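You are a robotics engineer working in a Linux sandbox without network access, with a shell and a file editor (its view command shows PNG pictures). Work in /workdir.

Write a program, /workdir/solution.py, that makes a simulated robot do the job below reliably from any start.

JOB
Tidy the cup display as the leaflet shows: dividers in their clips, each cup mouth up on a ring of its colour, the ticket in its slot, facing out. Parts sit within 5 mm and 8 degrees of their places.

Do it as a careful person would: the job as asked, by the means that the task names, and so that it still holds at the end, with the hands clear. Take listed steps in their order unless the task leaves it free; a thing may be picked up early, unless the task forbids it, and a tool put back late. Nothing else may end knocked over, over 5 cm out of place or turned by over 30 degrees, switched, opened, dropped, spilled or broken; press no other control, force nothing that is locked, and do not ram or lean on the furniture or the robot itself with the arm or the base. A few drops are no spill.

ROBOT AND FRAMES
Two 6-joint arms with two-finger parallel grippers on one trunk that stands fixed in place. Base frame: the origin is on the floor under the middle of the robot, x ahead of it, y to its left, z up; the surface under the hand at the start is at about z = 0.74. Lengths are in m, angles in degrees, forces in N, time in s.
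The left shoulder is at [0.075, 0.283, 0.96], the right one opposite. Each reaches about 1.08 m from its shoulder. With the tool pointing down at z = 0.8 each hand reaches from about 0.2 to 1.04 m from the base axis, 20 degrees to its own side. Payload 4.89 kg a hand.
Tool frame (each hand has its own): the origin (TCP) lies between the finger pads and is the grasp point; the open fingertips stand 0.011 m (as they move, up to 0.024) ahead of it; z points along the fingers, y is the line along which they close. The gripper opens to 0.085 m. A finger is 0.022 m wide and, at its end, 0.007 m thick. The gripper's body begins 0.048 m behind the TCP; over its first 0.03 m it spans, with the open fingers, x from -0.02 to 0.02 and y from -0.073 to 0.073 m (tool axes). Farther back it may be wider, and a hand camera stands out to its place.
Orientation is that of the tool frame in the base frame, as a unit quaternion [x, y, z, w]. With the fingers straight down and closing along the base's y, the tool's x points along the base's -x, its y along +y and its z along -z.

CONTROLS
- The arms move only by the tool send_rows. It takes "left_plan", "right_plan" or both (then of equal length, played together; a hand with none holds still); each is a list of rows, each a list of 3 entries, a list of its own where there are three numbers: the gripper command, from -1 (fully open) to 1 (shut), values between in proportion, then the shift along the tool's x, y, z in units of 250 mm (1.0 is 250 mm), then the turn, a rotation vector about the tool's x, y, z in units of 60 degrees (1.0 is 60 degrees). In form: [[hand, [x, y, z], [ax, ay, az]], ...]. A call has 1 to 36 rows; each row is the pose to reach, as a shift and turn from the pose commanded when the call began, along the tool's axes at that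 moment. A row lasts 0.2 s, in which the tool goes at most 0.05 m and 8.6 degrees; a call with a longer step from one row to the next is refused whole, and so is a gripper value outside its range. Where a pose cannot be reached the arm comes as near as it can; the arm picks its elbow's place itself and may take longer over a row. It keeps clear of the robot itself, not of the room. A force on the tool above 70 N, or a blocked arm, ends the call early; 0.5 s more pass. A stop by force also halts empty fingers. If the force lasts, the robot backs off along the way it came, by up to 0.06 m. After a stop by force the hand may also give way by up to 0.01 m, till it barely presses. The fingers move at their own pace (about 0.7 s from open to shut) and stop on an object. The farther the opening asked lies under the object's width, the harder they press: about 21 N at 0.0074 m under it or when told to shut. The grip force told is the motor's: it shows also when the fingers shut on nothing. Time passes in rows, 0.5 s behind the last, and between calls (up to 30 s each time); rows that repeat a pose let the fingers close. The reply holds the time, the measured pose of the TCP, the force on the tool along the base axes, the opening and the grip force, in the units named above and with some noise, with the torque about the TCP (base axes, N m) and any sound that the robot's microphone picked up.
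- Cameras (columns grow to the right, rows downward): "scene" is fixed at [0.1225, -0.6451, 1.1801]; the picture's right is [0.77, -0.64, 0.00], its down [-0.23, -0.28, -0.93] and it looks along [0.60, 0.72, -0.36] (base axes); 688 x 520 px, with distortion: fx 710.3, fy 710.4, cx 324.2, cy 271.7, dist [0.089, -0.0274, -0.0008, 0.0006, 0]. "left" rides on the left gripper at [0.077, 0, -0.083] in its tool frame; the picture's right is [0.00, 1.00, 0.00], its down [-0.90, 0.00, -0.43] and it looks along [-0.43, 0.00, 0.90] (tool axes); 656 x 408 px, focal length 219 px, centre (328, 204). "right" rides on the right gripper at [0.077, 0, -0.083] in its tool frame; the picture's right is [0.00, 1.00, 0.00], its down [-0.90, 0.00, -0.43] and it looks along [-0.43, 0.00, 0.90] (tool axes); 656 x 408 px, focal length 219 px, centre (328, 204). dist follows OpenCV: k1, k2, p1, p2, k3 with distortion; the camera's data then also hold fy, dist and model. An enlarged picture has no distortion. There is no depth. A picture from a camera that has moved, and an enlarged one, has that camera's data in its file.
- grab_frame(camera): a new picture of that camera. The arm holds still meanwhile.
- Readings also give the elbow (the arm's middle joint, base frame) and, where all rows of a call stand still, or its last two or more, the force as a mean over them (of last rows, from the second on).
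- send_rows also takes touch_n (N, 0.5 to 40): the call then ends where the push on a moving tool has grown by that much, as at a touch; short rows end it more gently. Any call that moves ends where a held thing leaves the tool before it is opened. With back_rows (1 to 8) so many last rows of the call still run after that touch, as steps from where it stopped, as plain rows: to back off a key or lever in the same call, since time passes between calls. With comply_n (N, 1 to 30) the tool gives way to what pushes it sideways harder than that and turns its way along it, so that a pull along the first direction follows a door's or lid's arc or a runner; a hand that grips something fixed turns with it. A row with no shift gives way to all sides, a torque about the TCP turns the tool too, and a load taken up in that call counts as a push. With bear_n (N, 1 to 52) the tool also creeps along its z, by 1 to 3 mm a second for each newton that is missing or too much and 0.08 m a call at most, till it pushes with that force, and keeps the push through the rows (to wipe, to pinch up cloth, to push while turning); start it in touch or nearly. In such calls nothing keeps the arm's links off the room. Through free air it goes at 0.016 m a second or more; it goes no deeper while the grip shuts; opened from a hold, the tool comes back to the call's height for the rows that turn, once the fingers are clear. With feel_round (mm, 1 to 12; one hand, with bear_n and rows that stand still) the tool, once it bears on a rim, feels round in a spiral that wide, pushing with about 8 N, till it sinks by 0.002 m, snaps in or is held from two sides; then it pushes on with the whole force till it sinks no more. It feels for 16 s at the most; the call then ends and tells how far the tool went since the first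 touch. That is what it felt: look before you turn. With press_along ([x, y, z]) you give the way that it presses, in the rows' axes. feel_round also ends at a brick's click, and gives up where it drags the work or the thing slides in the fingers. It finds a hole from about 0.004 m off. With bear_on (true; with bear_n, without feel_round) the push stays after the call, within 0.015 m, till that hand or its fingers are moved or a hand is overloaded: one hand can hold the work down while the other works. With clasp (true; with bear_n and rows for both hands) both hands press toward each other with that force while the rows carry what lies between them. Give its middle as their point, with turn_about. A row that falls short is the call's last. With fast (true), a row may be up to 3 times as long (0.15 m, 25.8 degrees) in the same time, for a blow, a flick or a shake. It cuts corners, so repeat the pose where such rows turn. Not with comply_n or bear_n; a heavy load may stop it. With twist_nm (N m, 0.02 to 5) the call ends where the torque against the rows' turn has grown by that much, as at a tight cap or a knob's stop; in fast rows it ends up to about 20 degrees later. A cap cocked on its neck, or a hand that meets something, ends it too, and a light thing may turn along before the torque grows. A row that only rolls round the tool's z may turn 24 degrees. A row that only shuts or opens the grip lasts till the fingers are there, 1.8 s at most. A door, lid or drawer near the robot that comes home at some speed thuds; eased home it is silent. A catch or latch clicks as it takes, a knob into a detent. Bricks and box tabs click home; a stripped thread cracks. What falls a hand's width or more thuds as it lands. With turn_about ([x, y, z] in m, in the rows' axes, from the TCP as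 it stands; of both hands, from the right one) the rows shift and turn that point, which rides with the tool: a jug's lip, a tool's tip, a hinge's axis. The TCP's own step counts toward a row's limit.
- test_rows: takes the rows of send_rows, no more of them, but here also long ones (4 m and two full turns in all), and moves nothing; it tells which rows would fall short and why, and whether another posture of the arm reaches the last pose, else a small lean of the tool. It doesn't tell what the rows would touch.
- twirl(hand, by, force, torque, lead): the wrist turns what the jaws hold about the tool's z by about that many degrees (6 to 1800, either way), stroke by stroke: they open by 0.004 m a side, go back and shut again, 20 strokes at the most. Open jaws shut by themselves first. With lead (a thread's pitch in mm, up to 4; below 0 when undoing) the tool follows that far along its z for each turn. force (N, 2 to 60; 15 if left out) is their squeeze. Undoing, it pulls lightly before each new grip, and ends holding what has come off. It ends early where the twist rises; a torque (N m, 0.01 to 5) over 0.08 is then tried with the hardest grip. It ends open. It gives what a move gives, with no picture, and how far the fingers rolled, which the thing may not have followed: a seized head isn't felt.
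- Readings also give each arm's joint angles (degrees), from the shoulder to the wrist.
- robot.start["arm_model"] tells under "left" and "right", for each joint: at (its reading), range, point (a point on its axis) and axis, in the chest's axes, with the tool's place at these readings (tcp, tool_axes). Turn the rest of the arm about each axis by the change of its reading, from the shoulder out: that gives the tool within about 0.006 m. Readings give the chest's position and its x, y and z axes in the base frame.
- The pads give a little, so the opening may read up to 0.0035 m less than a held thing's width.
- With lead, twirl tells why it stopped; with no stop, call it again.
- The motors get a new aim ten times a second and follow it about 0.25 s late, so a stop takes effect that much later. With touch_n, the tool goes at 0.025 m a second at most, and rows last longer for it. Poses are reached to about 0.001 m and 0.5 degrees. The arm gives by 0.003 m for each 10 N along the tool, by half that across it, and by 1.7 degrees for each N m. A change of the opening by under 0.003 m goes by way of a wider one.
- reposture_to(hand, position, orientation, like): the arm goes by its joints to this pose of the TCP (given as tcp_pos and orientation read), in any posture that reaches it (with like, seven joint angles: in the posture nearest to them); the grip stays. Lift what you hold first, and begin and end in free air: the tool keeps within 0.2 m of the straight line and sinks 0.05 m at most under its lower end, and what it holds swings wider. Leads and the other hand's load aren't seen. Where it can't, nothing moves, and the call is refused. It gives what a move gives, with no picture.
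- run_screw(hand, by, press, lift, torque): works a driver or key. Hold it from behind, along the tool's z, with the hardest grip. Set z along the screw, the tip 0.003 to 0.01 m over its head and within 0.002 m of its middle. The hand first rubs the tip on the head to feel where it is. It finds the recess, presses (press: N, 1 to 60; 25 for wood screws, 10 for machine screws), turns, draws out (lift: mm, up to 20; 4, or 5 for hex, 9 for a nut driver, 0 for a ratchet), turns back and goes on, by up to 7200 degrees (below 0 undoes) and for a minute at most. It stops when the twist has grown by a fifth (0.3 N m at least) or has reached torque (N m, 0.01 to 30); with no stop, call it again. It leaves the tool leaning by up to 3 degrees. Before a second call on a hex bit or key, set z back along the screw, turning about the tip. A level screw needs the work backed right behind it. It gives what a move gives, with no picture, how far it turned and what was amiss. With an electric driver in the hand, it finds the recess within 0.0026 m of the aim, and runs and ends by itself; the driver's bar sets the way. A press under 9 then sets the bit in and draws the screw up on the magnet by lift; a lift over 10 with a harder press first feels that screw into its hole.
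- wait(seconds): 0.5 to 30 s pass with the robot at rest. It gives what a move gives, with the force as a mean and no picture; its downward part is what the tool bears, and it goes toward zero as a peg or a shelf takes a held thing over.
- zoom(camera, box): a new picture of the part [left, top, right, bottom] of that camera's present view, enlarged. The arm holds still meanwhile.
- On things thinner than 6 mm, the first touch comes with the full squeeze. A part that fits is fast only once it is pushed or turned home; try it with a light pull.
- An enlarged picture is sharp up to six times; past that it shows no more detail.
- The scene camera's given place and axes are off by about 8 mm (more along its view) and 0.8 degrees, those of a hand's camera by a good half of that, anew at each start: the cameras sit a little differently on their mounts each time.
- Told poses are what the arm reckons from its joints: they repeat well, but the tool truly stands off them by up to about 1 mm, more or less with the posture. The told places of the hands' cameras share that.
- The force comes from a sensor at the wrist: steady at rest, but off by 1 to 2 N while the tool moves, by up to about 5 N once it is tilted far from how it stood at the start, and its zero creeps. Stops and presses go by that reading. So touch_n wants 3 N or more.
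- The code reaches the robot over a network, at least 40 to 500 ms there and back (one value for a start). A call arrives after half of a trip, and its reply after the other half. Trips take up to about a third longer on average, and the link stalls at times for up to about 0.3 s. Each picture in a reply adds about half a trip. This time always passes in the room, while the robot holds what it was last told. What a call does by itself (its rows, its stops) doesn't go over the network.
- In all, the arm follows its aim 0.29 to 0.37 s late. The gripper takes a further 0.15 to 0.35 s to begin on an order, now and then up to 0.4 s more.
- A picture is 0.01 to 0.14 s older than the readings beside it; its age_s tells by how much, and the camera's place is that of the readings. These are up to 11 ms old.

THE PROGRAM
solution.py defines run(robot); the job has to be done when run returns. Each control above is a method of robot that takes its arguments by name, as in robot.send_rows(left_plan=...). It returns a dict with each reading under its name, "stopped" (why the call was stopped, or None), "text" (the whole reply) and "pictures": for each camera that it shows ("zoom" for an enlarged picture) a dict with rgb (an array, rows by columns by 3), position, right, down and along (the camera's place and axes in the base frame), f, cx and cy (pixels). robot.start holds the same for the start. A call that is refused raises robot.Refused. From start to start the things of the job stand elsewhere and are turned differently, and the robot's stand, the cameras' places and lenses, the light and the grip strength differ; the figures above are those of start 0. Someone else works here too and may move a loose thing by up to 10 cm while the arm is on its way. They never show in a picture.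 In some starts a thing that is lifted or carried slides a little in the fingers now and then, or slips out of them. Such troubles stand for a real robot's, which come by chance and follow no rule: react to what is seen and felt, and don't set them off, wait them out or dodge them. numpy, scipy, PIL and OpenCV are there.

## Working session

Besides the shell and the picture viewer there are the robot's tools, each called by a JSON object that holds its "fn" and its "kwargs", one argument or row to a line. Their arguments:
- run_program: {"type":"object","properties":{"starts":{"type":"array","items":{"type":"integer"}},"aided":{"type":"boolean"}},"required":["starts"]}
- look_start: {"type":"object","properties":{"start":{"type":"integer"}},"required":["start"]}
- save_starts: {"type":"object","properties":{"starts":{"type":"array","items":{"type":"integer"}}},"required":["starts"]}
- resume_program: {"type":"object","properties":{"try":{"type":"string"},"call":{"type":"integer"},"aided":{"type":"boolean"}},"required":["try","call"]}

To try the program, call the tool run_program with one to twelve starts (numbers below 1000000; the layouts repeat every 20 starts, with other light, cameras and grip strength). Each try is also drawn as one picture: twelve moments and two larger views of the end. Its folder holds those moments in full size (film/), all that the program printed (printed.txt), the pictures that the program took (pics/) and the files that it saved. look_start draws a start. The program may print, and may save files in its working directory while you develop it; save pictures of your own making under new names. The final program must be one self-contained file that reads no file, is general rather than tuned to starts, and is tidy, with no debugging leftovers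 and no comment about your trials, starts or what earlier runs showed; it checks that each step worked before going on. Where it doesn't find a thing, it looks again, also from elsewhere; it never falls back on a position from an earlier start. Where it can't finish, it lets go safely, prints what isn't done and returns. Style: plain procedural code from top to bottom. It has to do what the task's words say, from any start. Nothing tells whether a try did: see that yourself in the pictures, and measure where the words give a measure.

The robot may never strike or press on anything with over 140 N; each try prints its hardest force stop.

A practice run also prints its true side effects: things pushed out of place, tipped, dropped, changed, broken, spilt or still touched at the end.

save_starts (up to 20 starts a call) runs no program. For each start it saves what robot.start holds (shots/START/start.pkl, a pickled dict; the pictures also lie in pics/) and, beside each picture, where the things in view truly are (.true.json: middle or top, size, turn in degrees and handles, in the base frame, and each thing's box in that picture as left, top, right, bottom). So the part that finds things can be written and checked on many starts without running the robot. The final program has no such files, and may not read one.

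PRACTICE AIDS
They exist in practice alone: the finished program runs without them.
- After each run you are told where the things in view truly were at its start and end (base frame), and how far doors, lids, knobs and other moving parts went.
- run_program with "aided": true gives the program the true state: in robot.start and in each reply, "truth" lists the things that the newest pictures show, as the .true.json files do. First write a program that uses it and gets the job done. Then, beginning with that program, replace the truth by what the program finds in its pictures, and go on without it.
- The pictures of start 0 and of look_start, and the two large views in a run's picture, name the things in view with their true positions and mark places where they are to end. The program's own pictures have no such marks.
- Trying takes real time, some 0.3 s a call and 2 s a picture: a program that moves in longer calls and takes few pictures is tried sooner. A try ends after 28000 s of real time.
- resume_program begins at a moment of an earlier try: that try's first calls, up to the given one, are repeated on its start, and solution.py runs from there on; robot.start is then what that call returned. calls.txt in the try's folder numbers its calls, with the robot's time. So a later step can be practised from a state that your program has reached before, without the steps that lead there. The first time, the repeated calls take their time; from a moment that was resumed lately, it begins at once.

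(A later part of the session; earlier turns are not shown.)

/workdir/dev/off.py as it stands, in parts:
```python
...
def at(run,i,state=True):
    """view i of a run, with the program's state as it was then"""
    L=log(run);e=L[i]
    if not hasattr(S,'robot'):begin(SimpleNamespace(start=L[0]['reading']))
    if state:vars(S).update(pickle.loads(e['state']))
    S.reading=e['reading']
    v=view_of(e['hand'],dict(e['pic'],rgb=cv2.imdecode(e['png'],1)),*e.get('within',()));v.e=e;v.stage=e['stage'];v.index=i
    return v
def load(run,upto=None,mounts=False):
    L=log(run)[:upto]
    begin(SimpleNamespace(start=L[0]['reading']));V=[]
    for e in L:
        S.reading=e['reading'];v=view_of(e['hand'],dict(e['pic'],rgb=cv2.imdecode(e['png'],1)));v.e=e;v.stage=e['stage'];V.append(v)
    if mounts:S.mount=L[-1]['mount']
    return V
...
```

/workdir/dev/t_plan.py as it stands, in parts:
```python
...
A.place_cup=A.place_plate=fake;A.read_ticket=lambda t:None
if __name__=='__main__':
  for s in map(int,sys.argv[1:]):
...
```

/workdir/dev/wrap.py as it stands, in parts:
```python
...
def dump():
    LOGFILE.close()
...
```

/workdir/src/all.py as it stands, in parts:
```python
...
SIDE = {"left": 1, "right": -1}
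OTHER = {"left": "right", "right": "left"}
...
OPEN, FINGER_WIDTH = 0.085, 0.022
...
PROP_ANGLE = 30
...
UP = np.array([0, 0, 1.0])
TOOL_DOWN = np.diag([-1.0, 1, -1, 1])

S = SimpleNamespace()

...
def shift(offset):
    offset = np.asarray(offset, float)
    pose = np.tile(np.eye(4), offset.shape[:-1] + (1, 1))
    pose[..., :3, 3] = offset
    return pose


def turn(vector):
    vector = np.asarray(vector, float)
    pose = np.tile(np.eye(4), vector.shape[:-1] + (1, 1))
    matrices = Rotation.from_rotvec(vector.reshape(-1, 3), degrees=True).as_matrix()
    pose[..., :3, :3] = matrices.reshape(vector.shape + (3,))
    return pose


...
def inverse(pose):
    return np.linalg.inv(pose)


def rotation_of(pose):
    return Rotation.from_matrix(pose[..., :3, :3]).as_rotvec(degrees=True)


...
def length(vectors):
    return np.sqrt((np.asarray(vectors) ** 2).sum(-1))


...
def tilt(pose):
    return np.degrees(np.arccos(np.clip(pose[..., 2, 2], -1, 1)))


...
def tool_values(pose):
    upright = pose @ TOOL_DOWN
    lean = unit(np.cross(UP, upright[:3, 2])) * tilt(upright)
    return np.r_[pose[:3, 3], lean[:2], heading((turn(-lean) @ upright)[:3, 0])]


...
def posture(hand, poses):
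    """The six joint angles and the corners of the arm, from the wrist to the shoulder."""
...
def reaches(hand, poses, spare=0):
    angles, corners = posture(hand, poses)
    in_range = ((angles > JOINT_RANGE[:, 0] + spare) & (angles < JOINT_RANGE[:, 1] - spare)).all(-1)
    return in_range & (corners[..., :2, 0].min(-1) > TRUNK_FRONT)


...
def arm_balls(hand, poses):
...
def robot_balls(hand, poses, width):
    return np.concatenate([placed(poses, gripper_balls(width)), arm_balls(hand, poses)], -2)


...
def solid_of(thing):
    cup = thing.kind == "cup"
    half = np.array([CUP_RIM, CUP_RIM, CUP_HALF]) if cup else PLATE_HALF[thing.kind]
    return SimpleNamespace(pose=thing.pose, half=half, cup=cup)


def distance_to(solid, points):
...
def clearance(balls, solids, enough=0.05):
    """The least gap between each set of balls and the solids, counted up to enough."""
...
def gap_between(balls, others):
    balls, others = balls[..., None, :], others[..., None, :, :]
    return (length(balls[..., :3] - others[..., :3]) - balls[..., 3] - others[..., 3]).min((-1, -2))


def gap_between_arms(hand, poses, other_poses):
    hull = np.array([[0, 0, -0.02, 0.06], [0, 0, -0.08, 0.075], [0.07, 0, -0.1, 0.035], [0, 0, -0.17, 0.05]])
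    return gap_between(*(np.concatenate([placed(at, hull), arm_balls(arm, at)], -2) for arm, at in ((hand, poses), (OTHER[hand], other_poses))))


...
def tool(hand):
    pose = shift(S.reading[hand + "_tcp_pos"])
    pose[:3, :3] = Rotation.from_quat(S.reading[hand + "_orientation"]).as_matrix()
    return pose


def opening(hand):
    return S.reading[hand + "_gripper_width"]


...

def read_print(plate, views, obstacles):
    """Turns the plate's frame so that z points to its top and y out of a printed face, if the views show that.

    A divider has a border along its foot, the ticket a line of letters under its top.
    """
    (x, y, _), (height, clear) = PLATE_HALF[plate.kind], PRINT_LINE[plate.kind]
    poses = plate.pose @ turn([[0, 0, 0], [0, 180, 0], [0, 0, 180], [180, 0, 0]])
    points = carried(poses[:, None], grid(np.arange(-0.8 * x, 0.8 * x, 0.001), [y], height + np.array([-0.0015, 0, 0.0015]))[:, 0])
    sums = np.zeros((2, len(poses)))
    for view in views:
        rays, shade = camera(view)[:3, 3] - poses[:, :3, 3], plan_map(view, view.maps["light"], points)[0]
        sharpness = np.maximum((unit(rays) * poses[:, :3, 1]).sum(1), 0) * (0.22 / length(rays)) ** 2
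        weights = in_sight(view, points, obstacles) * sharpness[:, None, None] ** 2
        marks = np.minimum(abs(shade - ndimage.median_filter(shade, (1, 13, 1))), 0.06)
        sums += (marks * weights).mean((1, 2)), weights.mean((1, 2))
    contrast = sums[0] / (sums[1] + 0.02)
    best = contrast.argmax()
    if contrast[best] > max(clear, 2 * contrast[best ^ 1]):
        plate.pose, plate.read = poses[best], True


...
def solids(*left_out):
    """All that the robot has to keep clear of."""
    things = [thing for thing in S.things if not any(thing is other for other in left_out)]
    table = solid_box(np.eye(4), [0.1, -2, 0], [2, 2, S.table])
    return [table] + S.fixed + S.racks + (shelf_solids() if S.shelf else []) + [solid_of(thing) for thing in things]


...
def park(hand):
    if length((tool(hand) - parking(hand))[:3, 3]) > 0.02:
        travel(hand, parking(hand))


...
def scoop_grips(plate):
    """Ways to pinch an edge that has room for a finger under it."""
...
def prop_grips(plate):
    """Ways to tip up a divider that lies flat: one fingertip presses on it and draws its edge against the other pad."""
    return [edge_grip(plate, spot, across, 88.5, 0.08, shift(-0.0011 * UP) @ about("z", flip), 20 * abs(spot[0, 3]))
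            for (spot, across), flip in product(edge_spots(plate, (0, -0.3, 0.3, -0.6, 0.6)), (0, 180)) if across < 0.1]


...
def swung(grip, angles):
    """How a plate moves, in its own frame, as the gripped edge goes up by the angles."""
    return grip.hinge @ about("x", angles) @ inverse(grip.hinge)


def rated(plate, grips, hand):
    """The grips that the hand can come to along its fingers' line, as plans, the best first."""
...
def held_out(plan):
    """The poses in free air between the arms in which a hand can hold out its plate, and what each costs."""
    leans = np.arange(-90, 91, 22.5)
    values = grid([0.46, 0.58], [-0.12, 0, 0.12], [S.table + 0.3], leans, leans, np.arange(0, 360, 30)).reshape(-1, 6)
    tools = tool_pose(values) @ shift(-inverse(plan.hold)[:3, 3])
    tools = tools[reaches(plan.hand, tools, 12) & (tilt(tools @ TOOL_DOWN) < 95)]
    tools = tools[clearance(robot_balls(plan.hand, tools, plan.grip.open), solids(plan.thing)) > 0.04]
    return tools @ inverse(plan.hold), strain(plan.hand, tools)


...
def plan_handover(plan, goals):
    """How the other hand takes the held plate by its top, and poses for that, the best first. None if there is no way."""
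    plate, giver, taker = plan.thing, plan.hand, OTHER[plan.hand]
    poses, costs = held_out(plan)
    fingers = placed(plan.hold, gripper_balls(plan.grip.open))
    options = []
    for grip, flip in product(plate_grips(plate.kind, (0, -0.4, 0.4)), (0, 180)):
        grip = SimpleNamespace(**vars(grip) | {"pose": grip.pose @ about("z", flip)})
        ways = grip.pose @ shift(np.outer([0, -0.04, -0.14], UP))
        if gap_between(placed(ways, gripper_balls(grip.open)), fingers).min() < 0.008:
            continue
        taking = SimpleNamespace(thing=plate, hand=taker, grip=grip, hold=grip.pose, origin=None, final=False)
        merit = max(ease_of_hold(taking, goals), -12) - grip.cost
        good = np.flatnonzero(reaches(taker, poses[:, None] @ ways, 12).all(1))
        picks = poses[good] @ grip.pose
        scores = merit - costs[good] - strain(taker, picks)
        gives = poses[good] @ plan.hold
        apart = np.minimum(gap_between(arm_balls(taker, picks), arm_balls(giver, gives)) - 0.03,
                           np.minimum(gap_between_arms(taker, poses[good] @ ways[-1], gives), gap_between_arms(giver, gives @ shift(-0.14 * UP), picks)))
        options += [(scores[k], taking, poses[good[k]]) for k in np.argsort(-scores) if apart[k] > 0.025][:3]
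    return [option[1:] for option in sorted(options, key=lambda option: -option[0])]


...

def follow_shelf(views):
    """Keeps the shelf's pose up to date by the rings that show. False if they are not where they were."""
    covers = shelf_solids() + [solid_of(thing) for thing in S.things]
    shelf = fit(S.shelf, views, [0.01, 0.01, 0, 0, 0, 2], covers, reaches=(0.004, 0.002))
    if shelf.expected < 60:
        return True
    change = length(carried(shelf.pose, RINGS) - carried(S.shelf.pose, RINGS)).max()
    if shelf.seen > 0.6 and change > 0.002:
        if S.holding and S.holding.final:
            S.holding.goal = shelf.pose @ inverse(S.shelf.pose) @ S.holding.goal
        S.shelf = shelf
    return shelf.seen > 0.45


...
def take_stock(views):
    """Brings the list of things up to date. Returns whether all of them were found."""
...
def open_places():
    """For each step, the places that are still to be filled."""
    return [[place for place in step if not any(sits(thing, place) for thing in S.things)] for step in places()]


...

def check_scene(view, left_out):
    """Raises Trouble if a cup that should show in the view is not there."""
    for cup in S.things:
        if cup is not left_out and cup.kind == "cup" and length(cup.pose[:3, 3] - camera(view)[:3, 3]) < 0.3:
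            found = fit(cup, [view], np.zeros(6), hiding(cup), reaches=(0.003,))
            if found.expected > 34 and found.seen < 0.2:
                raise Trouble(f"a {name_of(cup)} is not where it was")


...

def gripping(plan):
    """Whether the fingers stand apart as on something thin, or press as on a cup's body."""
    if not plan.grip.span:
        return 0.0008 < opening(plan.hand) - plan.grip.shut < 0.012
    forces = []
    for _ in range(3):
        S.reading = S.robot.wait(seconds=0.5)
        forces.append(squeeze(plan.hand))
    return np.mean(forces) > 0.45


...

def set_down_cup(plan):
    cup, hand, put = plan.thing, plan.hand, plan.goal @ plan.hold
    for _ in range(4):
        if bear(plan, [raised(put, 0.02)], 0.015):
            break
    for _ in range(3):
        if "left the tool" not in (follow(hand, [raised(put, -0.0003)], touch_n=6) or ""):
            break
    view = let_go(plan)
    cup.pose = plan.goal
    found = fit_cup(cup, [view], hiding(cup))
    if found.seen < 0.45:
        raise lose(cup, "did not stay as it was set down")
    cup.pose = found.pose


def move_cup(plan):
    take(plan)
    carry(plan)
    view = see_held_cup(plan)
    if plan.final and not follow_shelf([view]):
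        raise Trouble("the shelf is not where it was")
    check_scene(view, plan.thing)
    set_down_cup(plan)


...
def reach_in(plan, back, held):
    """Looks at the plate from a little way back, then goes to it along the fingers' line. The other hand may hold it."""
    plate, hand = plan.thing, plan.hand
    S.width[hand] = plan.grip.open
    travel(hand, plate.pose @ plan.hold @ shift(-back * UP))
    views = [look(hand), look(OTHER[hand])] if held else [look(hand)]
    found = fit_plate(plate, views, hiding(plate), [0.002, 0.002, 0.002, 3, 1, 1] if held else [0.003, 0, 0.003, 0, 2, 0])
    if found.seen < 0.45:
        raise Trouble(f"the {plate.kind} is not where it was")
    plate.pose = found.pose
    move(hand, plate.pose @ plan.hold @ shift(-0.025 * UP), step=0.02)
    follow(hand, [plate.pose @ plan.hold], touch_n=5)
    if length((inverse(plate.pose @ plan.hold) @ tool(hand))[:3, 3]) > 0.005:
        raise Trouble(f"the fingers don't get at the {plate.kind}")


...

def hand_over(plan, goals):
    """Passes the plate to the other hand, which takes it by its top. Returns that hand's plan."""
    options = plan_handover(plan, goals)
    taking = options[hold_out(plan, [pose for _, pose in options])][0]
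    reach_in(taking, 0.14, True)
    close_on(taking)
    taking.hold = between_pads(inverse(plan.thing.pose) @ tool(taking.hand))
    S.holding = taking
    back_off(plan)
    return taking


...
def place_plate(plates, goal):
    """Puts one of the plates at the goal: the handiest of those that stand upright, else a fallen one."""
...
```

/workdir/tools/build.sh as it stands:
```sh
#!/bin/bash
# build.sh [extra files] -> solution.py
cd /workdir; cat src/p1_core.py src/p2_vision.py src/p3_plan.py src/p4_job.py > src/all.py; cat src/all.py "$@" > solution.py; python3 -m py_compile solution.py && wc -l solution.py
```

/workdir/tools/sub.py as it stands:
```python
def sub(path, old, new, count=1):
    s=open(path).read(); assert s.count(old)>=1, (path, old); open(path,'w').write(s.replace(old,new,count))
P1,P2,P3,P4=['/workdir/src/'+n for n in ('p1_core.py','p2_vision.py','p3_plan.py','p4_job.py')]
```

View /workdir/runs/028_start9/film.png

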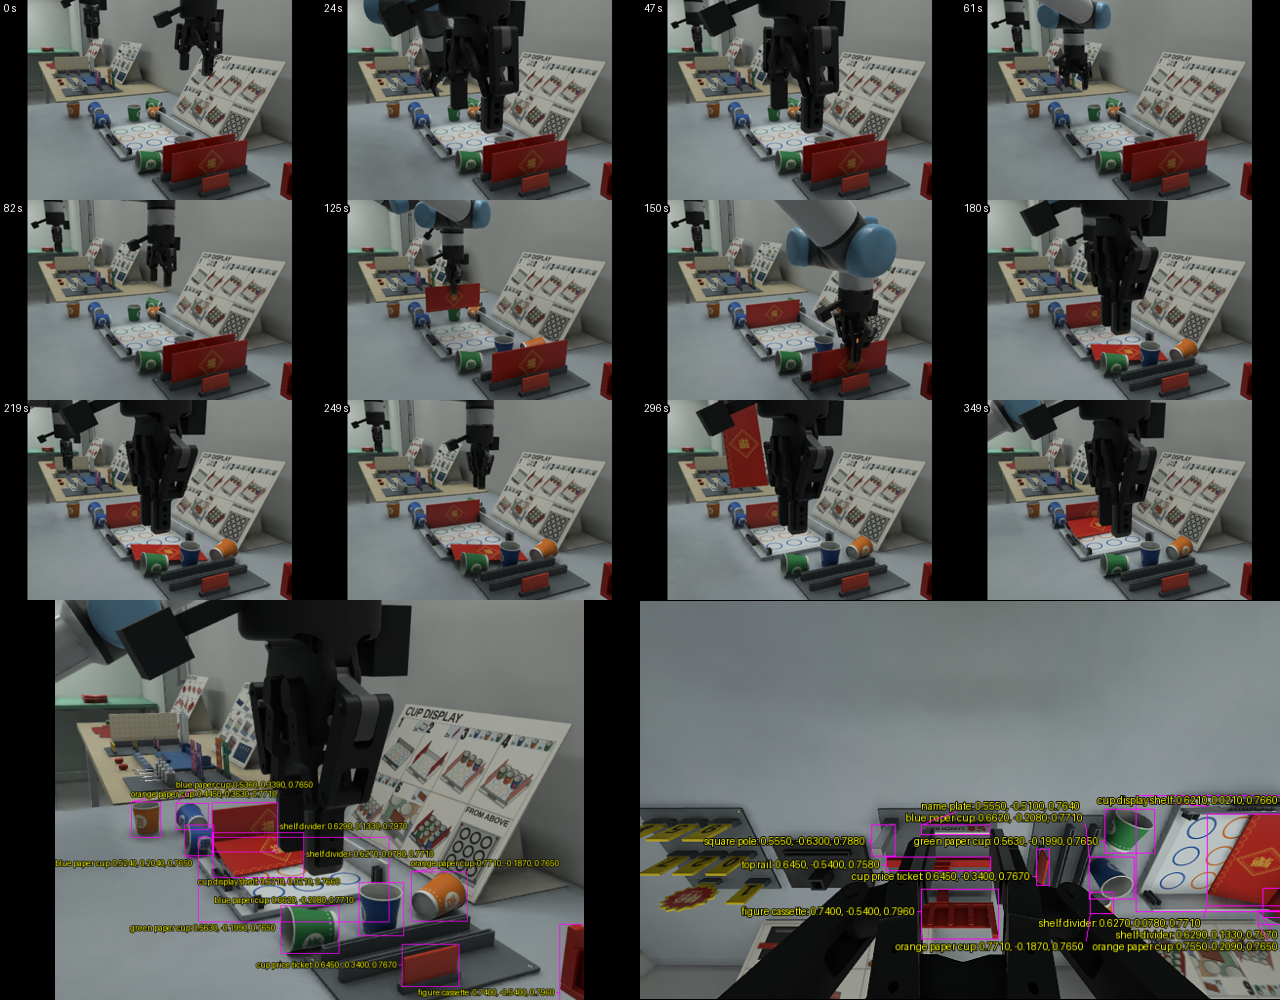

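```bash
cd /workdir; python3 - <<'E'
import sys; sys.path.insert(0,'tools')
from sub import *
sub(P3,'''    poses, costs = held_out(plan)
    fingers =''','''    poses, costs = held_out(plan)
    leaves = reaches(giver, poses @ plan.hold @ shift(-0.14 * UP), 8)
    poses, costs = poses[leaves], costs[leaves]
    fingers =''')
sub(P4,"[0.002, 0.002, 0.002, 3, 1, 1] if held else [0.003, 0, 0.003, 0, 2, 0])","[0.002, 0.002, 0.002, 3, 1, 1] if held else [0.0001, 0, 0.0001, 0, 0, 0])")
E
tools/build.sh
cat > dev/dry.py <<'E'
from off import *
import all as A, traceback
EV=[]
class Fake:
    Refused=RuntimeError
    def send_rows(self, **k):
        hand='left' if 'left_plan' in k else 'right'; rows=k[hand+'_plan']
        assert 1<=len(rows)<=36
        T=tool(hand); poses=np.array([T@shift(np.array(r[1])*0.25)@turn(np.array(r[2])*60) for r in rows])
        prev=np.concatenate([T[None],poses[:-1]]); d=inverse(prev)@poses
        assert length(d[:,:3,3]).max()<0.0501 and length(rotation_of(d)).max()<8.6, 'long row'
        w=(1-rows[-1][0])/2*OPEN
        if not reaches(hand,poses,-5).all(): EV.append(('reach',A.S.stage,hand,posture(hand,poses[~reaches(hand,poses,-5)][0])[0].round().tolist()))
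        held=[S.holding.thing] if S.holding else []
        g=clearance(robot_balls(hand,poses,w),solids(*[t for t in S.things if t.kind!='cup' and t is getattr(S,'subject',None)],*held)).min()
        if g<-0.003 and S.stage not in('take','set_down_cup','move_cup'): EV.append(('hit',S.stage,hand,round(g*1000)))
        g=gap_between(robot_balls(hand,poses,w),robot_balls(OTHER[hand],tool(OTHER[hand]),opening(OTHER[hand]))).min()
        if g<0.005: EV.append(('self',S.stage,hand,round(g*1000)))
        r=dict(S.reading); r['stopped']=None
        r[hand+'_tcp_pos']=poses[-1][:3,3]; r[hand+'_orientation']=Rotation.from_matrix(poses[-1][:3,:3]).as_quat(); r[hand+'_gripper_width']=max(w,0.003)
        return r
    def wait(self,**k): return S.reading
    def reposture_to(self,hand,position,orientation,**k):
        EV.append(('reposture',S.stage,hand))
        return dict(S.reading,**{hand+'_tcp_pos':position,hand+'_orientation':orientation,'stopped':None})
real={n:getattr(A,n) for n in ('look','fit','read_print','follow_shelf','check_scene','gripping','refit')}
def fake():
    S.robot=Fake()
    A.look=lambda hand,target=None: None
    def fit(thing,*a,**k):
        t=SimpleNamespace(**vars(thing)); t.seen,t.expected=1,100; return t
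    A.fit=fit; A.refit=lambda t,v:fit(t)
    def rp(plate,*a):
        if not plate.read and (plate.kind=='divider' or S.holding or S.chance.random()<0.5):
            plate.pose=plate.pose@turn([[0,0,0],[0,180,0],[0,0,180],[180,0,0]][S.chance.integers(4) if tilt(plate.pose)>15 else 0]); plate.read=True
    A.read_print=rp; A.follow_shelf=lambda v:True; A.check_scene=lambda *a:None; A.gripping=lambda p:True
def unfake():
    for n,f in real.items(): setattr(A,n,f)
def stage(name):
    f=getattr(A,name)
    def g(*a,**k):
        old=S.stage; S.stage=name
        if name in('hand_over','prop_up','move_cup','take'): EV.append(name)
        try: return f(*a,**k)
        finally: S.stage=old
    setattr(A,name,g)
for n in 'study pick_up prop_up study_held hand_over back_off set_in_plate move_cup take set_down_cup get_clear table_views'.split(): stage(n)
def dry(plate):
    fake(); EV.clear(); S.stage=''; S.subject=plate; t0=time.time()
    try:
        place=[p for st in open_places() for p in st if p.kind==plate.kind][0]
        A.place_plate([plate],S.shelf.pose@place.spot); res='ok'
        for hand in SIDE: A.park(hand)
    except Exception as e:
        res=repr(e)+' '+'>'.join(f.name for f in traceback.extract_tb(e.__traceback__) if f.name not in('g','dry'))
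    unfake(); return res,list(EV),round(time.time()-t0)
if __name__=='__main__':
    from cases import CASES
    import os
    if not os.path.exists('/tmp/states.pkl'):
        st=[]
        for run,kind,call,i in CASES:
            V=[at(run,k) for k in range(i,i+10)]
            for t in S.things:
                if t.kind!='cup': t.read=True
            take_stock(V)
            st.append((run,kind,pickle.dumps({k:v for k,v in vars(S).items() if k!='robot'})))
        pickle.dump(st,open('/tmp/states.pkl','wb'))
    for run,kind,state in pickle.load(open('/tmp/states.pkl','rb')):
        if sys.argv[1:] and not any(run.endswith('start'+a) for a in sys.argv[1:]): continue
        vars(S).update(pickle.loads(state))
        p=[t for t in S.things if t.kind==kind and not t.read][0]
        print(run,kind,*dry(p),flush=True)
E
cd dev; time python3 dry.py
```

```text
1847 solution.py
025_start0 divider ok ['hand_over', ('hit', 'hand_over', 'right', -78), ('hit', 'hand_over', 'right', -66), ('hit', 'hand_over', 'right', -15), ('hit', 'hand_over', 'right', -15)] 1
025_start2 divider Trouble('no way was found to pick up the divider') place_plate>recover>make_room ['move_cup', 'take', 'move_cup', 'take'] 4
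026_start1 divider ok ['prop_up', 'hand_over', ('hit', 'hand_over', 'left', -100), ('hit', 'hand_over', 'left', -86)] 3
026_start3 divider ok [] 1
026_start4 divider ok [] 1
026_start5 divider ok ['prop_up', 'hand_over', ('hit', 'hand_over', 'right', -110), ('hit', 'hand_over', 'right', -98), ('hit', 'hand_over', 'right', -10), ('hit', 'hand_over', 'right', -10), ('hit', '', 'right', -3)] 3
026_start6 divider ok ['take'] 0
026_start7 divider ok ['prop_up', 'hand_over'] 3
026_start8 divider ok [] 1
026_start9 divider ok ['hand_over'] 1
026_start10 divider Trouble('no way was found to pick up the divider') place_plate>recover>make_room ['move_cup', 'take'] 1
026_start19 divider ok [] 1
026_start1 ticket ok ['hand_over'] 1
026_start4 ticket ok ['hand_over'] 1
026_start7 ticket Trouble("the ticket can't be held out") place_plate>recover>hand_over>hold_out [('hit', 'pick_up', 'left', -7), 'hand_over'] 1
026_start9 ticket Trouble('no way was found to pick up the ticket') place_plate>recover>make_room ['move_cup', 'take'] 2
026_start19 ticket Trouble("the ticket can't be held out") place_plate>recover>hand_over>hold_out ['move_cup', 'take', 'hand_over'] 2
real	1m52.053s
user	1m50.694s
sys	0m0.787s
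```

```bash
cd /workdir; python3 - <<'E'
import sys; sys.path.insert(0,'tools')
from sub import *
sub(P3,"[S.table + 0.3], leans","S.table + np.array([0.28, 0.38]), leans")
sub(P3,'''        apart = np.minimum(gap_between(arm_balls(taker, picks), arm_balls(giver, gives)) - 0.03,
                           np.minimum(gap_between_arms(taker, poses[good] @ ways[-1], gives), gap_between_arms(giver, gives @ shift(-0.14 * UP), picks)))
        options += [(scores[k], taking, poses[good[k]]) for k in np.argsort(-scores) if apart[k] > 0.025][:3]
''','''        room = np.min([gap_between(arm_balls(taker, picks), arm_balls(giver, gives)) - 0.03,
                       gap_between_arms(taker, picks @ BACK, gives), gap_between_arms(giver, gives @ BACK, picks),
                       clearance(robot_balls(taker, picks @ BACK, grip.open), solids(plate))], axis=0)
        options += [(scores[k], taking, poses[good[k]]) for k in np.argsort(-scores) if room[k] > 0.025][:3]
''')
sub(P3,"poses @ plan.hold @ shift(-0.14 * UP), 8)","poses @ plan.hold @ BACK, 8)")
sub(P3,"ways = grip.pose @ shift(np.outer([0, -0.04, -0.14], UP))","ways = grip.pose @ np.array([np.eye(4), shift(-0.04 * UP), BACK])")
sub(P1,'''TOOL_DOWN = np.diag([-1.0, 1, -1, 1])
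''','''TOOL_DOWN = np.diag([-1.0, 1, -1, 1])
BACK = np.array([[1, 0, 0, 0], [0, 1, 0, 0], [0, 0, 1, -0.14], [0, 0, 0, 1]])
''')
E
tools/build.sh; cd dev; cat > t16.py <<'E'
from dry import *
st=pickle.load(open('/tmp/states.pkl','rb'))
for k in (1,10):
    run,kind,state=st[k]; vars(S).update(pickle.loads(state))
    p=[t for t in S.things if t.kind==kind and not t.read][0]
    print(run,dry(p)); print('  cups',[(c.colour,round(float(distance_to(solid_of(p),c.pose[:3,3])),3),round(float(tilt(c.pose)))) for c in S.things if c.kind=='cup' and distance_to(solid_of(p),c.pose[:3,3])<0.1])
    for hand in SIDE:
        props=rated(p,prop_grips(p),hand); print(hand,len(props))
        for pr in props[:3]:
            pose=p.pose@swung(pr.grip,PROP_ANGLE); there=pose@pr.hold
            flat=p.pose; p.pose=pose; n=len(rated(p,scoop_grips(p),OTHER[hand])); p.pose=flat
            print('   ',(pr.hold[:3,3]*1000).round(),there[:3,2],reaches(hand,there,4),clearance(robot_balls(hand,there,0.08),solids(p)),n)
for k in (14,16):
    run,kind,state=st[k]; vars(S).update(pickle.loads(state))
    p=[t for t in S.things if t.kind==kind and not t.read][0]
    ho=A.hold_out
    def spy(plan,poses):
        print('  hold_out',len(poses),tool_values(tool(plan.hand)),[tool_values(q@plan.hold).round(2) for q in poses[:3]]); return ho(plan,poses)
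    A.hold_out=spy
    print(run,dry(p)); A.hold_out=ho
E
python3 t16.py
```

```text
1849 solution.py
025_start2 ("Trouble('no way was found to pick up the divider') place_plate>recover>make_room", ['move_cup', 'take', 'move_cup', 'take'], 3)
  cups [('green', 0.03, 83)]
left 6
    [ 0. 14. -8.] [-0.07  -0.475 -0.877] True -0.0026996972352917687 164
    [ 0. 14. -8.] [-0.07  -0.475 -0.877] True -0.0026996972352917687 164
    [-28.  14.  -8.] [-0.07  -0.475 -0.877] True -0.0032156752042571774 164
right 6
    [ 0. 14. -8.] [-0.07  -0.475 -0.877] True -0.0026996972352917687 92
    [ 0. 14. -8.] [-0.07  -0.475 -0.877] True -0.0026996972352917687 92
    [-28.  14.  -8.] [-0.07  -0.475 -0.877] True -0.0032156752042571774 92
026_start10 ("Trouble('no way was found to pick up the divider') place_plate>recover>make_room", ['move_cup', 'take'], 1)
  cups [('orange', 0.036, 83)]
left 8
    [ 0. 14.  8.] [ 0.     0.422 -0.907] False -0.008108787524669932 243
    [28. 14.  8.] [ 0.     0.422 -0.907] False -0.008029998452994925 243
    [ 0. 14.  8.] [ 0.     0.422 -0.907] False -0.008108787524669932 243
right 4
    [ 0. 14.  8.] [ 0.     0.422 -0.907] True -0.008108787524669932 276
    [28. 14.  8.] [ 0.     0.422 -0.907] True -0.008029998452994925 276
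    [-28.  14.   8.] [ 0.     0.422 -0.907] True -0.007809902884937608 276
  hold_out 3000 [  0.58    0.038   0.826 -48.189   0.216   0.716] [array([  0.48,  -0.11,   1.04, -22.5 ,   0.  , 180.  ]), array([  0.48,  -0.11,   1.14, -22.5 ,   0.  , 180.  ]), array([  0.6 ,  -0.11,   1.04, -22.5 ,   0.  , 180.  ])]
  hold_out 0 [  0.482  -0.11    1.065 -22.5    -0.    180.   ] []
026_start7 ('Trouble("the ticket can\'t be held out") place_plate>recover>hand_over>spy>hold_out', [('hit', 'pick_up', 'left', -7), 'hand_over'], 1)
  hold_out 3123 [  0.755  -0.116   0.825   8.808 -15.705  10.687] [array([  0.58,   0.1 ,   1.01,  67.5 , -22.5 , -90.  ]), array([  0.58,   0.1 ,   1.11,  67.5 , -22.5 , -90.  ]), array([  0.46,   0.1 ,   1.11,  67.5 , -22.5 , -90.  ])]
  hold_out 0 [  0.579   0.096   1.028  67.5   -22.5   -90.   ] []
026_start19 ('Trouble("the ticket can\'t be held out") place_plate>recover>hand_over>spy>hold_out', ['move_cup', 'take', 'hand_over'], 2)
```

```bash
cd /workdir; ls; wc -l src/*.py; cat tools/build.sh tools/dev.sh tools/case.sh tools/sub.py
```

```text
__pycache__
dev
pics
runs
shots
solution.py
src
src_013
src_020
src_027
start0
tools
view
  1849 src/all.py
   332 src/p1_core.py
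   472 src/p2_vision.py
   390 src/p3_plan.py
   655 src/p4_job.py
  3698 total
#!/bin/bash
# build.sh [extra files] -> solution.py
cd /workdir; cat src/p1_core.py src/p2_vision.py src/p3_plan.py src/p4_job.py > src/all.py; cat src/all.py "$@" > solution.py; python3 -m py_compile solution.py && wc -l solution.py
#!/bin/bash
cd /workdir; tools/build.sh dev/wrap.py dev/spies.py ${1:-dev/run_full.py}
#!/bin/bash
cd /workdir; echo "[\"$1\", $2, \"$3\"]" > dev/case.json; tools/build.sh dev/wrap.py dev/spies.py dev/resume.py dev/run_case.py
def sub(path, old, new, count=1):
    s=open(path).read(); assert s.count(old)>=1, (path, old); open(path,'w').write(s.replace(old,new,count))
P1,P2,P3,P4=['/workdir/src/'+n for n in ('p1_core.py','p2_vision.py','p3_plan.py','p4_job.py')]
```

```bash
cd /workdir; cat src/p1_core.py
```

```text
"""Tidies the cup display: dividers into their clips, cups onto their rings, ticket into its slot.

Everything is found with the hands' cameras. Poses are 4 x 4 matrices, lengths are in m and
angles in degrees.
"""
from itertools import product
from types import SimpleNamespace

import cv2
import numpy as np
from scipy import ndimage
from scipy.optimize import least_squares, minimize
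from scipy.spatial.transform import Rotation

# The robot.
SIDE = {"left": 1, "right": -1}
OTHER = {"left": "right", "right": "left"}
ARM_BASE = np.array([0.06, 0.42, 0.96])
UPPER_ARM, FOREARM, WRIST_ASIDE, WRIST_AHEAD, HAND_LENGTH = 0.425, 0.392, 0.134, 0.1, 0.242
JOINT_RANGE = np.array([[-100, 100], [-70, 100], [14, 155], [-40, 220], [22, 158], [-168, 168]])
TRUNK_FRONT = 0.23
OPEN, FINGER_WIDTH = 0.085, 0.022
CAMERA = np.array([[0, -0.9026, -0.4305, 0.077], [1, 0, 0, 0], [0, -0.4305, 0.9026, -0.083], [0, 0, 0, 1]])

# The shelf, from its middle ring: x toward its back wall, y to the left, z up from its floor.
FLOOR = 0.012
RINGS = np.array([[x, y, 0] for x in (0.067, 0, -0.067) for y in (0.067, -0.067, 0)])
RING_RADII = (0.0216, 0.0250)
CLIP_Y = 0.1105
SLOT_X, SLOT_DEPTH = -0.122, 0.010
SHELF_PARTS = [([-0.131, -0.125, -FLOOR], [0.1115, 0.125, 0]),
               ([-0.112, -0.125, 0], [-0.107, 0.125, 0.018]),
               ([0.1065, -0.125, 0], [0.1115, 0.125, 0.040]),
               ([-0.129, -0.038, 0], [-0.116, 0.038, 0.010]),
               *(([x, y - 0.006, 0], [x + 0.013, y + 0.006, z]) for x, z in ((-0.107, 0.016), (0.0935, 0.03)) for y in (CLIP_Y, -CLIP_Y))]

# The parts, from their middles. A cup's z points to its mouth, a plate's y across its faces.
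CUP_HALF, CUP_FOOT, CUP_RIM, CUP_SLOPE = 0.0315, 0.0208, 0.0285, 5.7
CUP_PRINT = (-0.025, 0.029)
CUP_LYING = (83, 0.025)
PLATE_HALF = {"divider": np.array([0.105, 0.0015, 0.045]), "ticket": np.array([0.035, 0.002, 0.021])}
PROP_ANGLE = 30
PLATE_COUNT = {"divider": 2, "ticket": 1}
PRINT_LINE = {"divider": (-0.039, 0.010), "ticket": (0.0135, 0.022)}
RACK_FLOOR = 0.006
LEAFLET_WIDTH, LEAFLET_LENGTH = 0.42, 0.31
HUES = {"red": (0, 15), "orange": (27, 12), "green": (130, 40), "blue": (220, 28)}
CUP_COLOURS = ("green", "orange", "blue")

UP = np.array([0, 0, 1.0])
TOOL_DOWN = np.diag([-1.0, 1, -1, 1])
BACK = np.array([[1, 0, 0, 0], [0, 1, 0, 0], [0, 0, 1, -0.14], [0, 0, 0, 1]])

S = SimpleNamespace()


class Trouble(Exception):
    """A step did not go as planned."""


# ---------------------------------------------------------------- poses

def shift(offset):
    offset = np.asarray(offset, float)
    pose = np.tile(np.eye(4), offset.shape[:-1] + (1, 1))
    pose[..., :3, 3] = offset
    return pose


def turn(vector):
    vector = np.asarray(vector, float)
    pose = np.tile(np.eye(4), vector.shape[:-1] + (1, 1))
    matrices = Rotation.from_rotvec(vector.reshape(-1, 3), degrees=True).as_matrix()
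    pose[..., :3, :3] = matrices.reshape(vector.shape + (3,))
    return pose


def about(axis, angle):
    return turn(np.multiply.outer(angle, np.eye(3)["xyz".index(axis)]))


def raised(pose, height):
    return shift(np.multiply.outer(height, UP)) @ pose


def inverse(pose):
    return np.linalg.inv(pose)


def rotation_of(pose):
    return Rotation.from_matrix(pose[..., :3, :3]).as_rotvec(degrees=True)


def carried(pose, points):
    return points @ np.swapaxes(pose[..., :3, :3], -1, -2) + pose[..., None, :3, 3]


def length(vectors):
    return np.sqrt((np.asarray(vectors) ** 2).sum(-1))


def unit(vectors):
    return vectors / (length(vectors)[..., None] + 1e-12)


def heading(vectors):
    return np.degrees(np.arctan2(vectors[..., 1], vectors[..., 0]))


def toward(angle):
    angle = np.radians(angle)
    return np.stack([np.cos(angle), np.sin(angle), np.zeros_like(angle)], -1)


def tilt(pose):
    return np.degrees(np.arccos(np.clip(pose[..., 2, 2], -1, 1)))


def wrapped(angle):
    return (angle + 180) % 360 - 180


def grid(*axes):
    return np.stack(np.meshgrid(*axes, indexing="ij"), -1).astype(float)


def tool_pose(values):
    """A tool pose from x, y, z, its lean about the base's x and y, and its spin."""
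    values = np.asarray(values, float)
    return shift(values[..., :3]) @ turn(values[..., 3:] * [1, 1, 0]) @ about("z", values[..., 5]) @ TOOL_DOWN


def tool_values(pose):
    upright = pose @ TOOL_DOWN
    lean = unit(np.cross(UP, upright[:3, 2])) * tilt(upright)
    return np.r_[pose[:3, 3], lean[:2], heading((turn(-lean) @ upright)[:3, 0])]


# ---------------------------------------------------------------- the arms and the room they need

def posture(hand, poses):
    """The six joint angles and the corners of the arm, from the wrist to the shoulder."""
    side = SIDE[hand]
    base = ARM_BASE * [1, side, 1]
    tool_x, tool_z = poses[..., :3, 0], poses[..., :3, 2]
    wrist = poses[..., :3, 3] - HAND_LENGTH * tool_z
    out = np.maximum(length((wrist - base)[..., :2]), WRIST_ASIDE + 0.01)
    swing = heading(wrist - base) + side * np.degrees(np.arcsin(WRIST_ASIDE / out))
    ahead, aside = toward(swing), toward(swing + 90)
    axis = unit(np.cross(tool_z, aside))
    knuckle = wrist - WRIST_AHEAD * axis
    far, high = ((knuckle - base) * ahead).sum(-1), knuckle[..., 2] - base[2]
    bend = np.arccos(np.clip((far ** 2 + high ** 2 - UPPER_ARM ** 2 - FOREARM ** 2) / (2 * UPPER_ARM * FOREARM), -1, 1))
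    lift = np.arctan2(far, high) - np.arctan2(FOREARM * np.sin(bend), UPPER_ARM + FOREARM * np.cos(bend))
    pitch = np.arctan2(-axis[..., 2], (axis * ahead).sum(-1))
    yaw = np.arccos(np.clip((tool_z * aside).sum(-1), -1, 1))
    roll = np.arctan2((np.cross(axis, tool_x) * tool_z).sum(-1), -(tool_x * axis).sum(-1))
    angles = np.degrees(np.stack([-np.radians(swing), lift, bend, lift + bend - pitch, yaw, roll], -1))
    elbow = base + UPPER_ARM * (np.sin(lift)[..., None] * ahead + np.cos(lift)[..., None] * UP)
    inward = -side * WRIST_ASIDE * aside
    corners = [wrist, knuckle, knuckle - inward, elbow, elbow + inward, base + inward]
    return angles, np.stack(corners, -2)


def reaches(hand, poses, spare=0):
    angles, corners = posture(hand, poses)
    in_range = ((angles > JOINT_RANGE[:, 0] + spare) & (angles < JOINT_RANGE[:, 1] - spare)).all(-1)
    return in_range & (corners[..., :2, 0].min(-1) > TRUNK_FRONT)


def finger_tip(width):
    return np.sqrt(0.0575 ** 2 - (width / 2 - 0.006) ** 2) - 0.0332


def gripper_balls(width):
    """Balls (x, y, z, radius) in the tool frame that fill the gripper."""
    half, tip = width / 2, finger_tip(width)
    knob = np.array([half + 0.026, tip - 0.051])
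    elbow = np.array([np.interp(width, [0, 0.05, OPEN], [0.057, 0.064, 0.065]), -0.063 - 0.28 * width])
    pivot = np.array([half + 0.005, tip - 0.046])
    finger = [[x, half + 0.0035, tip - z, 0.0037] for x in (-0.0078, 0, 0.0078) for z in np.linspace(0.0035, 0.034, 5)]
    finger += [[x, half + 0.0085, tip - z, 0.0044] for x in (-0.0035, 0.0035) for z in np.linspace(0.011, 0.039, 4)]
    for x in (-1, 1):
        finger += [[x * 0.0075, *point, 0.0068] for point in np.linspace(knob, elbow, 4)]
        finger += [[x * 0.006, *(knob + pivot) / 2, 0.007]]
        finger += [[x * 0.0125, *point, 0.0075] for point in np.linspace(pivot, [0.012, -0.078], 4)]
    finger += [[0, 0.012, -0.068, 0.021], [0, 0.03, -0.085, 0.02]]
    body = [[0, 0, -z, 0.043] for z in np.linspace(0.125, 0.2, 4)]
    body += [[-0.04, 0, -0.095, 0.021], [-0.04, 0, -0.115, 0.021], [0.081, 0, -0.099, 0.021], [0.055, 0, -0.114, 0.016]]
    return np.vstack([finger, np.array(finger) * [1, -1, 1, 1], body])


def placed(poses, balls):
    centres = carried(poses, balls[:, :3])
    return np.concatenate([centres, np.broadcast_to(balls[:, 3:], centres.shape[:-1] + (1,))], -1)


def arm_balls(hand, poses):
    corners = posture(hand, poses)[1]
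    balls = []
    for link, shares, radius in ((0, (-0.1, 0.45), 0.06), (1, (-0.1, 0.45), 0.06), (2, np.linspace(0, 1, 8), 0.06),
                                 (4, np.linspace(0, 1, 6), 0.075)):
        start, end = corners[..., link, None, :], corners[..., link + 1, None, :]
        centres = start + np.array(shares)[:, None] * (end - start)
        balls.append(np.concatenate([centres, np.full(centres.shape[:-1] + (1,), radius)], -1))
    return np.concatenate(balls, -2)


def robot_balls(hand, poses, width):
    return np.concatenate([placed(poses, gripper_balls(width)), arm_balls(hand, poses)], -2)


def cup_radius(height):
    return CUP_FOOT + (height + CUP_HALF) * np.tan(np.radians(CUP_SLOPE))


def thing_balls(thing):
    """Balls in the thing's own frame that fill it."""
    if thing.kind == "cup":
        return np.array([[*(toward(angle) * (cup_radius(z) - 0.003) + z * UP), 0.004]
                         for z in (-0.0275, 0, 0.0275) for angle in range(0, 360, 30)])
    x, y, z = PLATE_HALF[thing.kind]
    spots = grid(np.linspace(y - x, x - y, int(x * 200)), [0], [y - z, 0, z - y]).reshape(-1, 3)
    return np.c_[spots, np.full(len(spots), y)]


def solid_box(pose, low, high):
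    low, high = np.array(low), np.array(high)
    return SimpleNamespace(pose=pose @ shift((low + high) / 2), half=(high - low) / 2, cup=False)


def solid_of(thing):
    cup = thing.kind == "cup"
    half = np.array([CUP_RIM, CUP_RIM, CUP_HALF]) if cup else PLATE_HALF[thing.kind]
    return SimpleNamespace(pose=thing.pose, half=half, cup=cup)


def distance_to(solid, points):
    local = (points - solid.pose[:3, 3]) @ solid.pose[:3, :3]
    if solid.cup:
        wall = cup_radius(np.clip(local[..., 2], -CUP_HALF, CUP_HALF)) + 0.001
        beyond = np.stack([length(local[..., :2]) - wall, abs(local[..., 2]) - CUP_HALF], -1)
    else:
        beyond = abs(local) - solid.half
    return length(np.maximum(beyond, 0)) + np.minimum(beyond.max(-1), 0)


def clearance(balls, solids, enough=0.05):
    """The least gap between each set of balls and the solids, counted up to enough."""
    flat = balls.reshape(-1, 4)
    gaps = np.full(len(flat), enough)
    bottom = flat[:, 2] - flat[:, 3]
    for solid in solids:
        extent = abs(solid.pose[:3, :3]) @ solid.half + enough
        near = np.flatnonzero(bottom < solid.pose[2, 3] + extent[2])
        for axis in (0, 1):
            near = near[abs(flat[near, axis] - solid.pose[axis, 3]) < extent[axis] + flat[near, 3]]
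        gaps[near] = np.minimum(gaps[near], distance_to(solid, flat[near, :3]) - flat[near, 3])
    return gaps.reshape(balls.shape[:-1]).min(-1)


def gap_between(balls, others):
    balls, others = balls[..., None, :], others[..., None, :, :]
    return (length(balls[..., :3] - others[..., :3]) - balls[..., 3] - others[..., 3]).min((-1, -2))


def gap_between_arms(hand, poses, other_poses):
    hull = np.array([[0, 0, -0.02, 0.06], [0, 0, -0.08, 0.075], [0.07, 0, -0.1, 0.035], [0, 0, -0.17, 0.05]])
    return gap_between(*(np.concatenate([placed(at, hull), arm_balls(arm, at)], -2) for arm, at in ((hand, poses), (OTHER[hand], other_poses))))


# ---------------------------------------------------------------- readings and moves

def tool(hand):
    pose = shift(S.reading[hand + "_tcp_pos"])
    pose[:3, :3] = Rotation.from_quat(S.reading[hand + "_orientation"]).as_matrix()
    return pose


def opening(hand):
    return S.reading[hand + "_gripper_width"]


def squeeze(hand):
    return S.reading[hand + "_gripper_force"]


def wrist_force(hand):
    return np.array(S.reading[hand + "_wrist_force"])


def send(hand, poses, **options):
    """One call through the poses. Returns why it was stopped, or None."""
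    steps = inverse(tool(hand)) @ np.array(poses)
    command = float(np.clip(1 - 2 * S.width[hand] / OPEN, -1, 1))
    rows = [[command, (step[:3, 3] / 0.25).tolist(), (rotation_of(step) / 60).tolist()] for step in steps]
    S.reading = S.robot.send_rows(**{hand + "_plan": rows}, **options)
    return S.reading["stopped"]


def follow(hand, path, step=0.04, **options):
    """Takes the tool in straight legs through the poses. Returns why it was stopped, or None."""
    rows = [tool(hand)]
    for goal in path:
        start = rows[-1]
        leg = inverse(start) @ goal
        count = int(max(length(leg[:3, 3]) / step, length(rotation_of(leg)) / 7.5)) + 1
        shares = np.arange(1, count + 1)[:, None] / count
        rows.extend(start @ shift(shares * leg[:3, 3]) @ turn(shares * rotation_of(leg)))
    rows = np.array(rows[1:])
    while len(rows):
        within = length(rotation_of(inverse(tool(hand)) @ rows[:34])) < 150
        count = int(np.cumprod(within).sum())
        stopped = send(hand, rows[:count], **options)
        if stopped:
            return stopped
        miss = inverse(tool(hand)) @ rows[count - 1]
        if length(miss[:3, 3]) > 0.009 or length(rotation_of(miss)) > 2:
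            return "the arm fell short"
        rows = rows[count:]
    return None


def move(hand, *path, **options):
    stopped = follow(hand, path, **options)
    if stopped:
        raise Trouble(f"a move of the {hand} hand ended early ({stopped})")


def set_fingers(hand, width):
    S.width[hand] = width
    send(hand, [tool(hand)] * 2)
```

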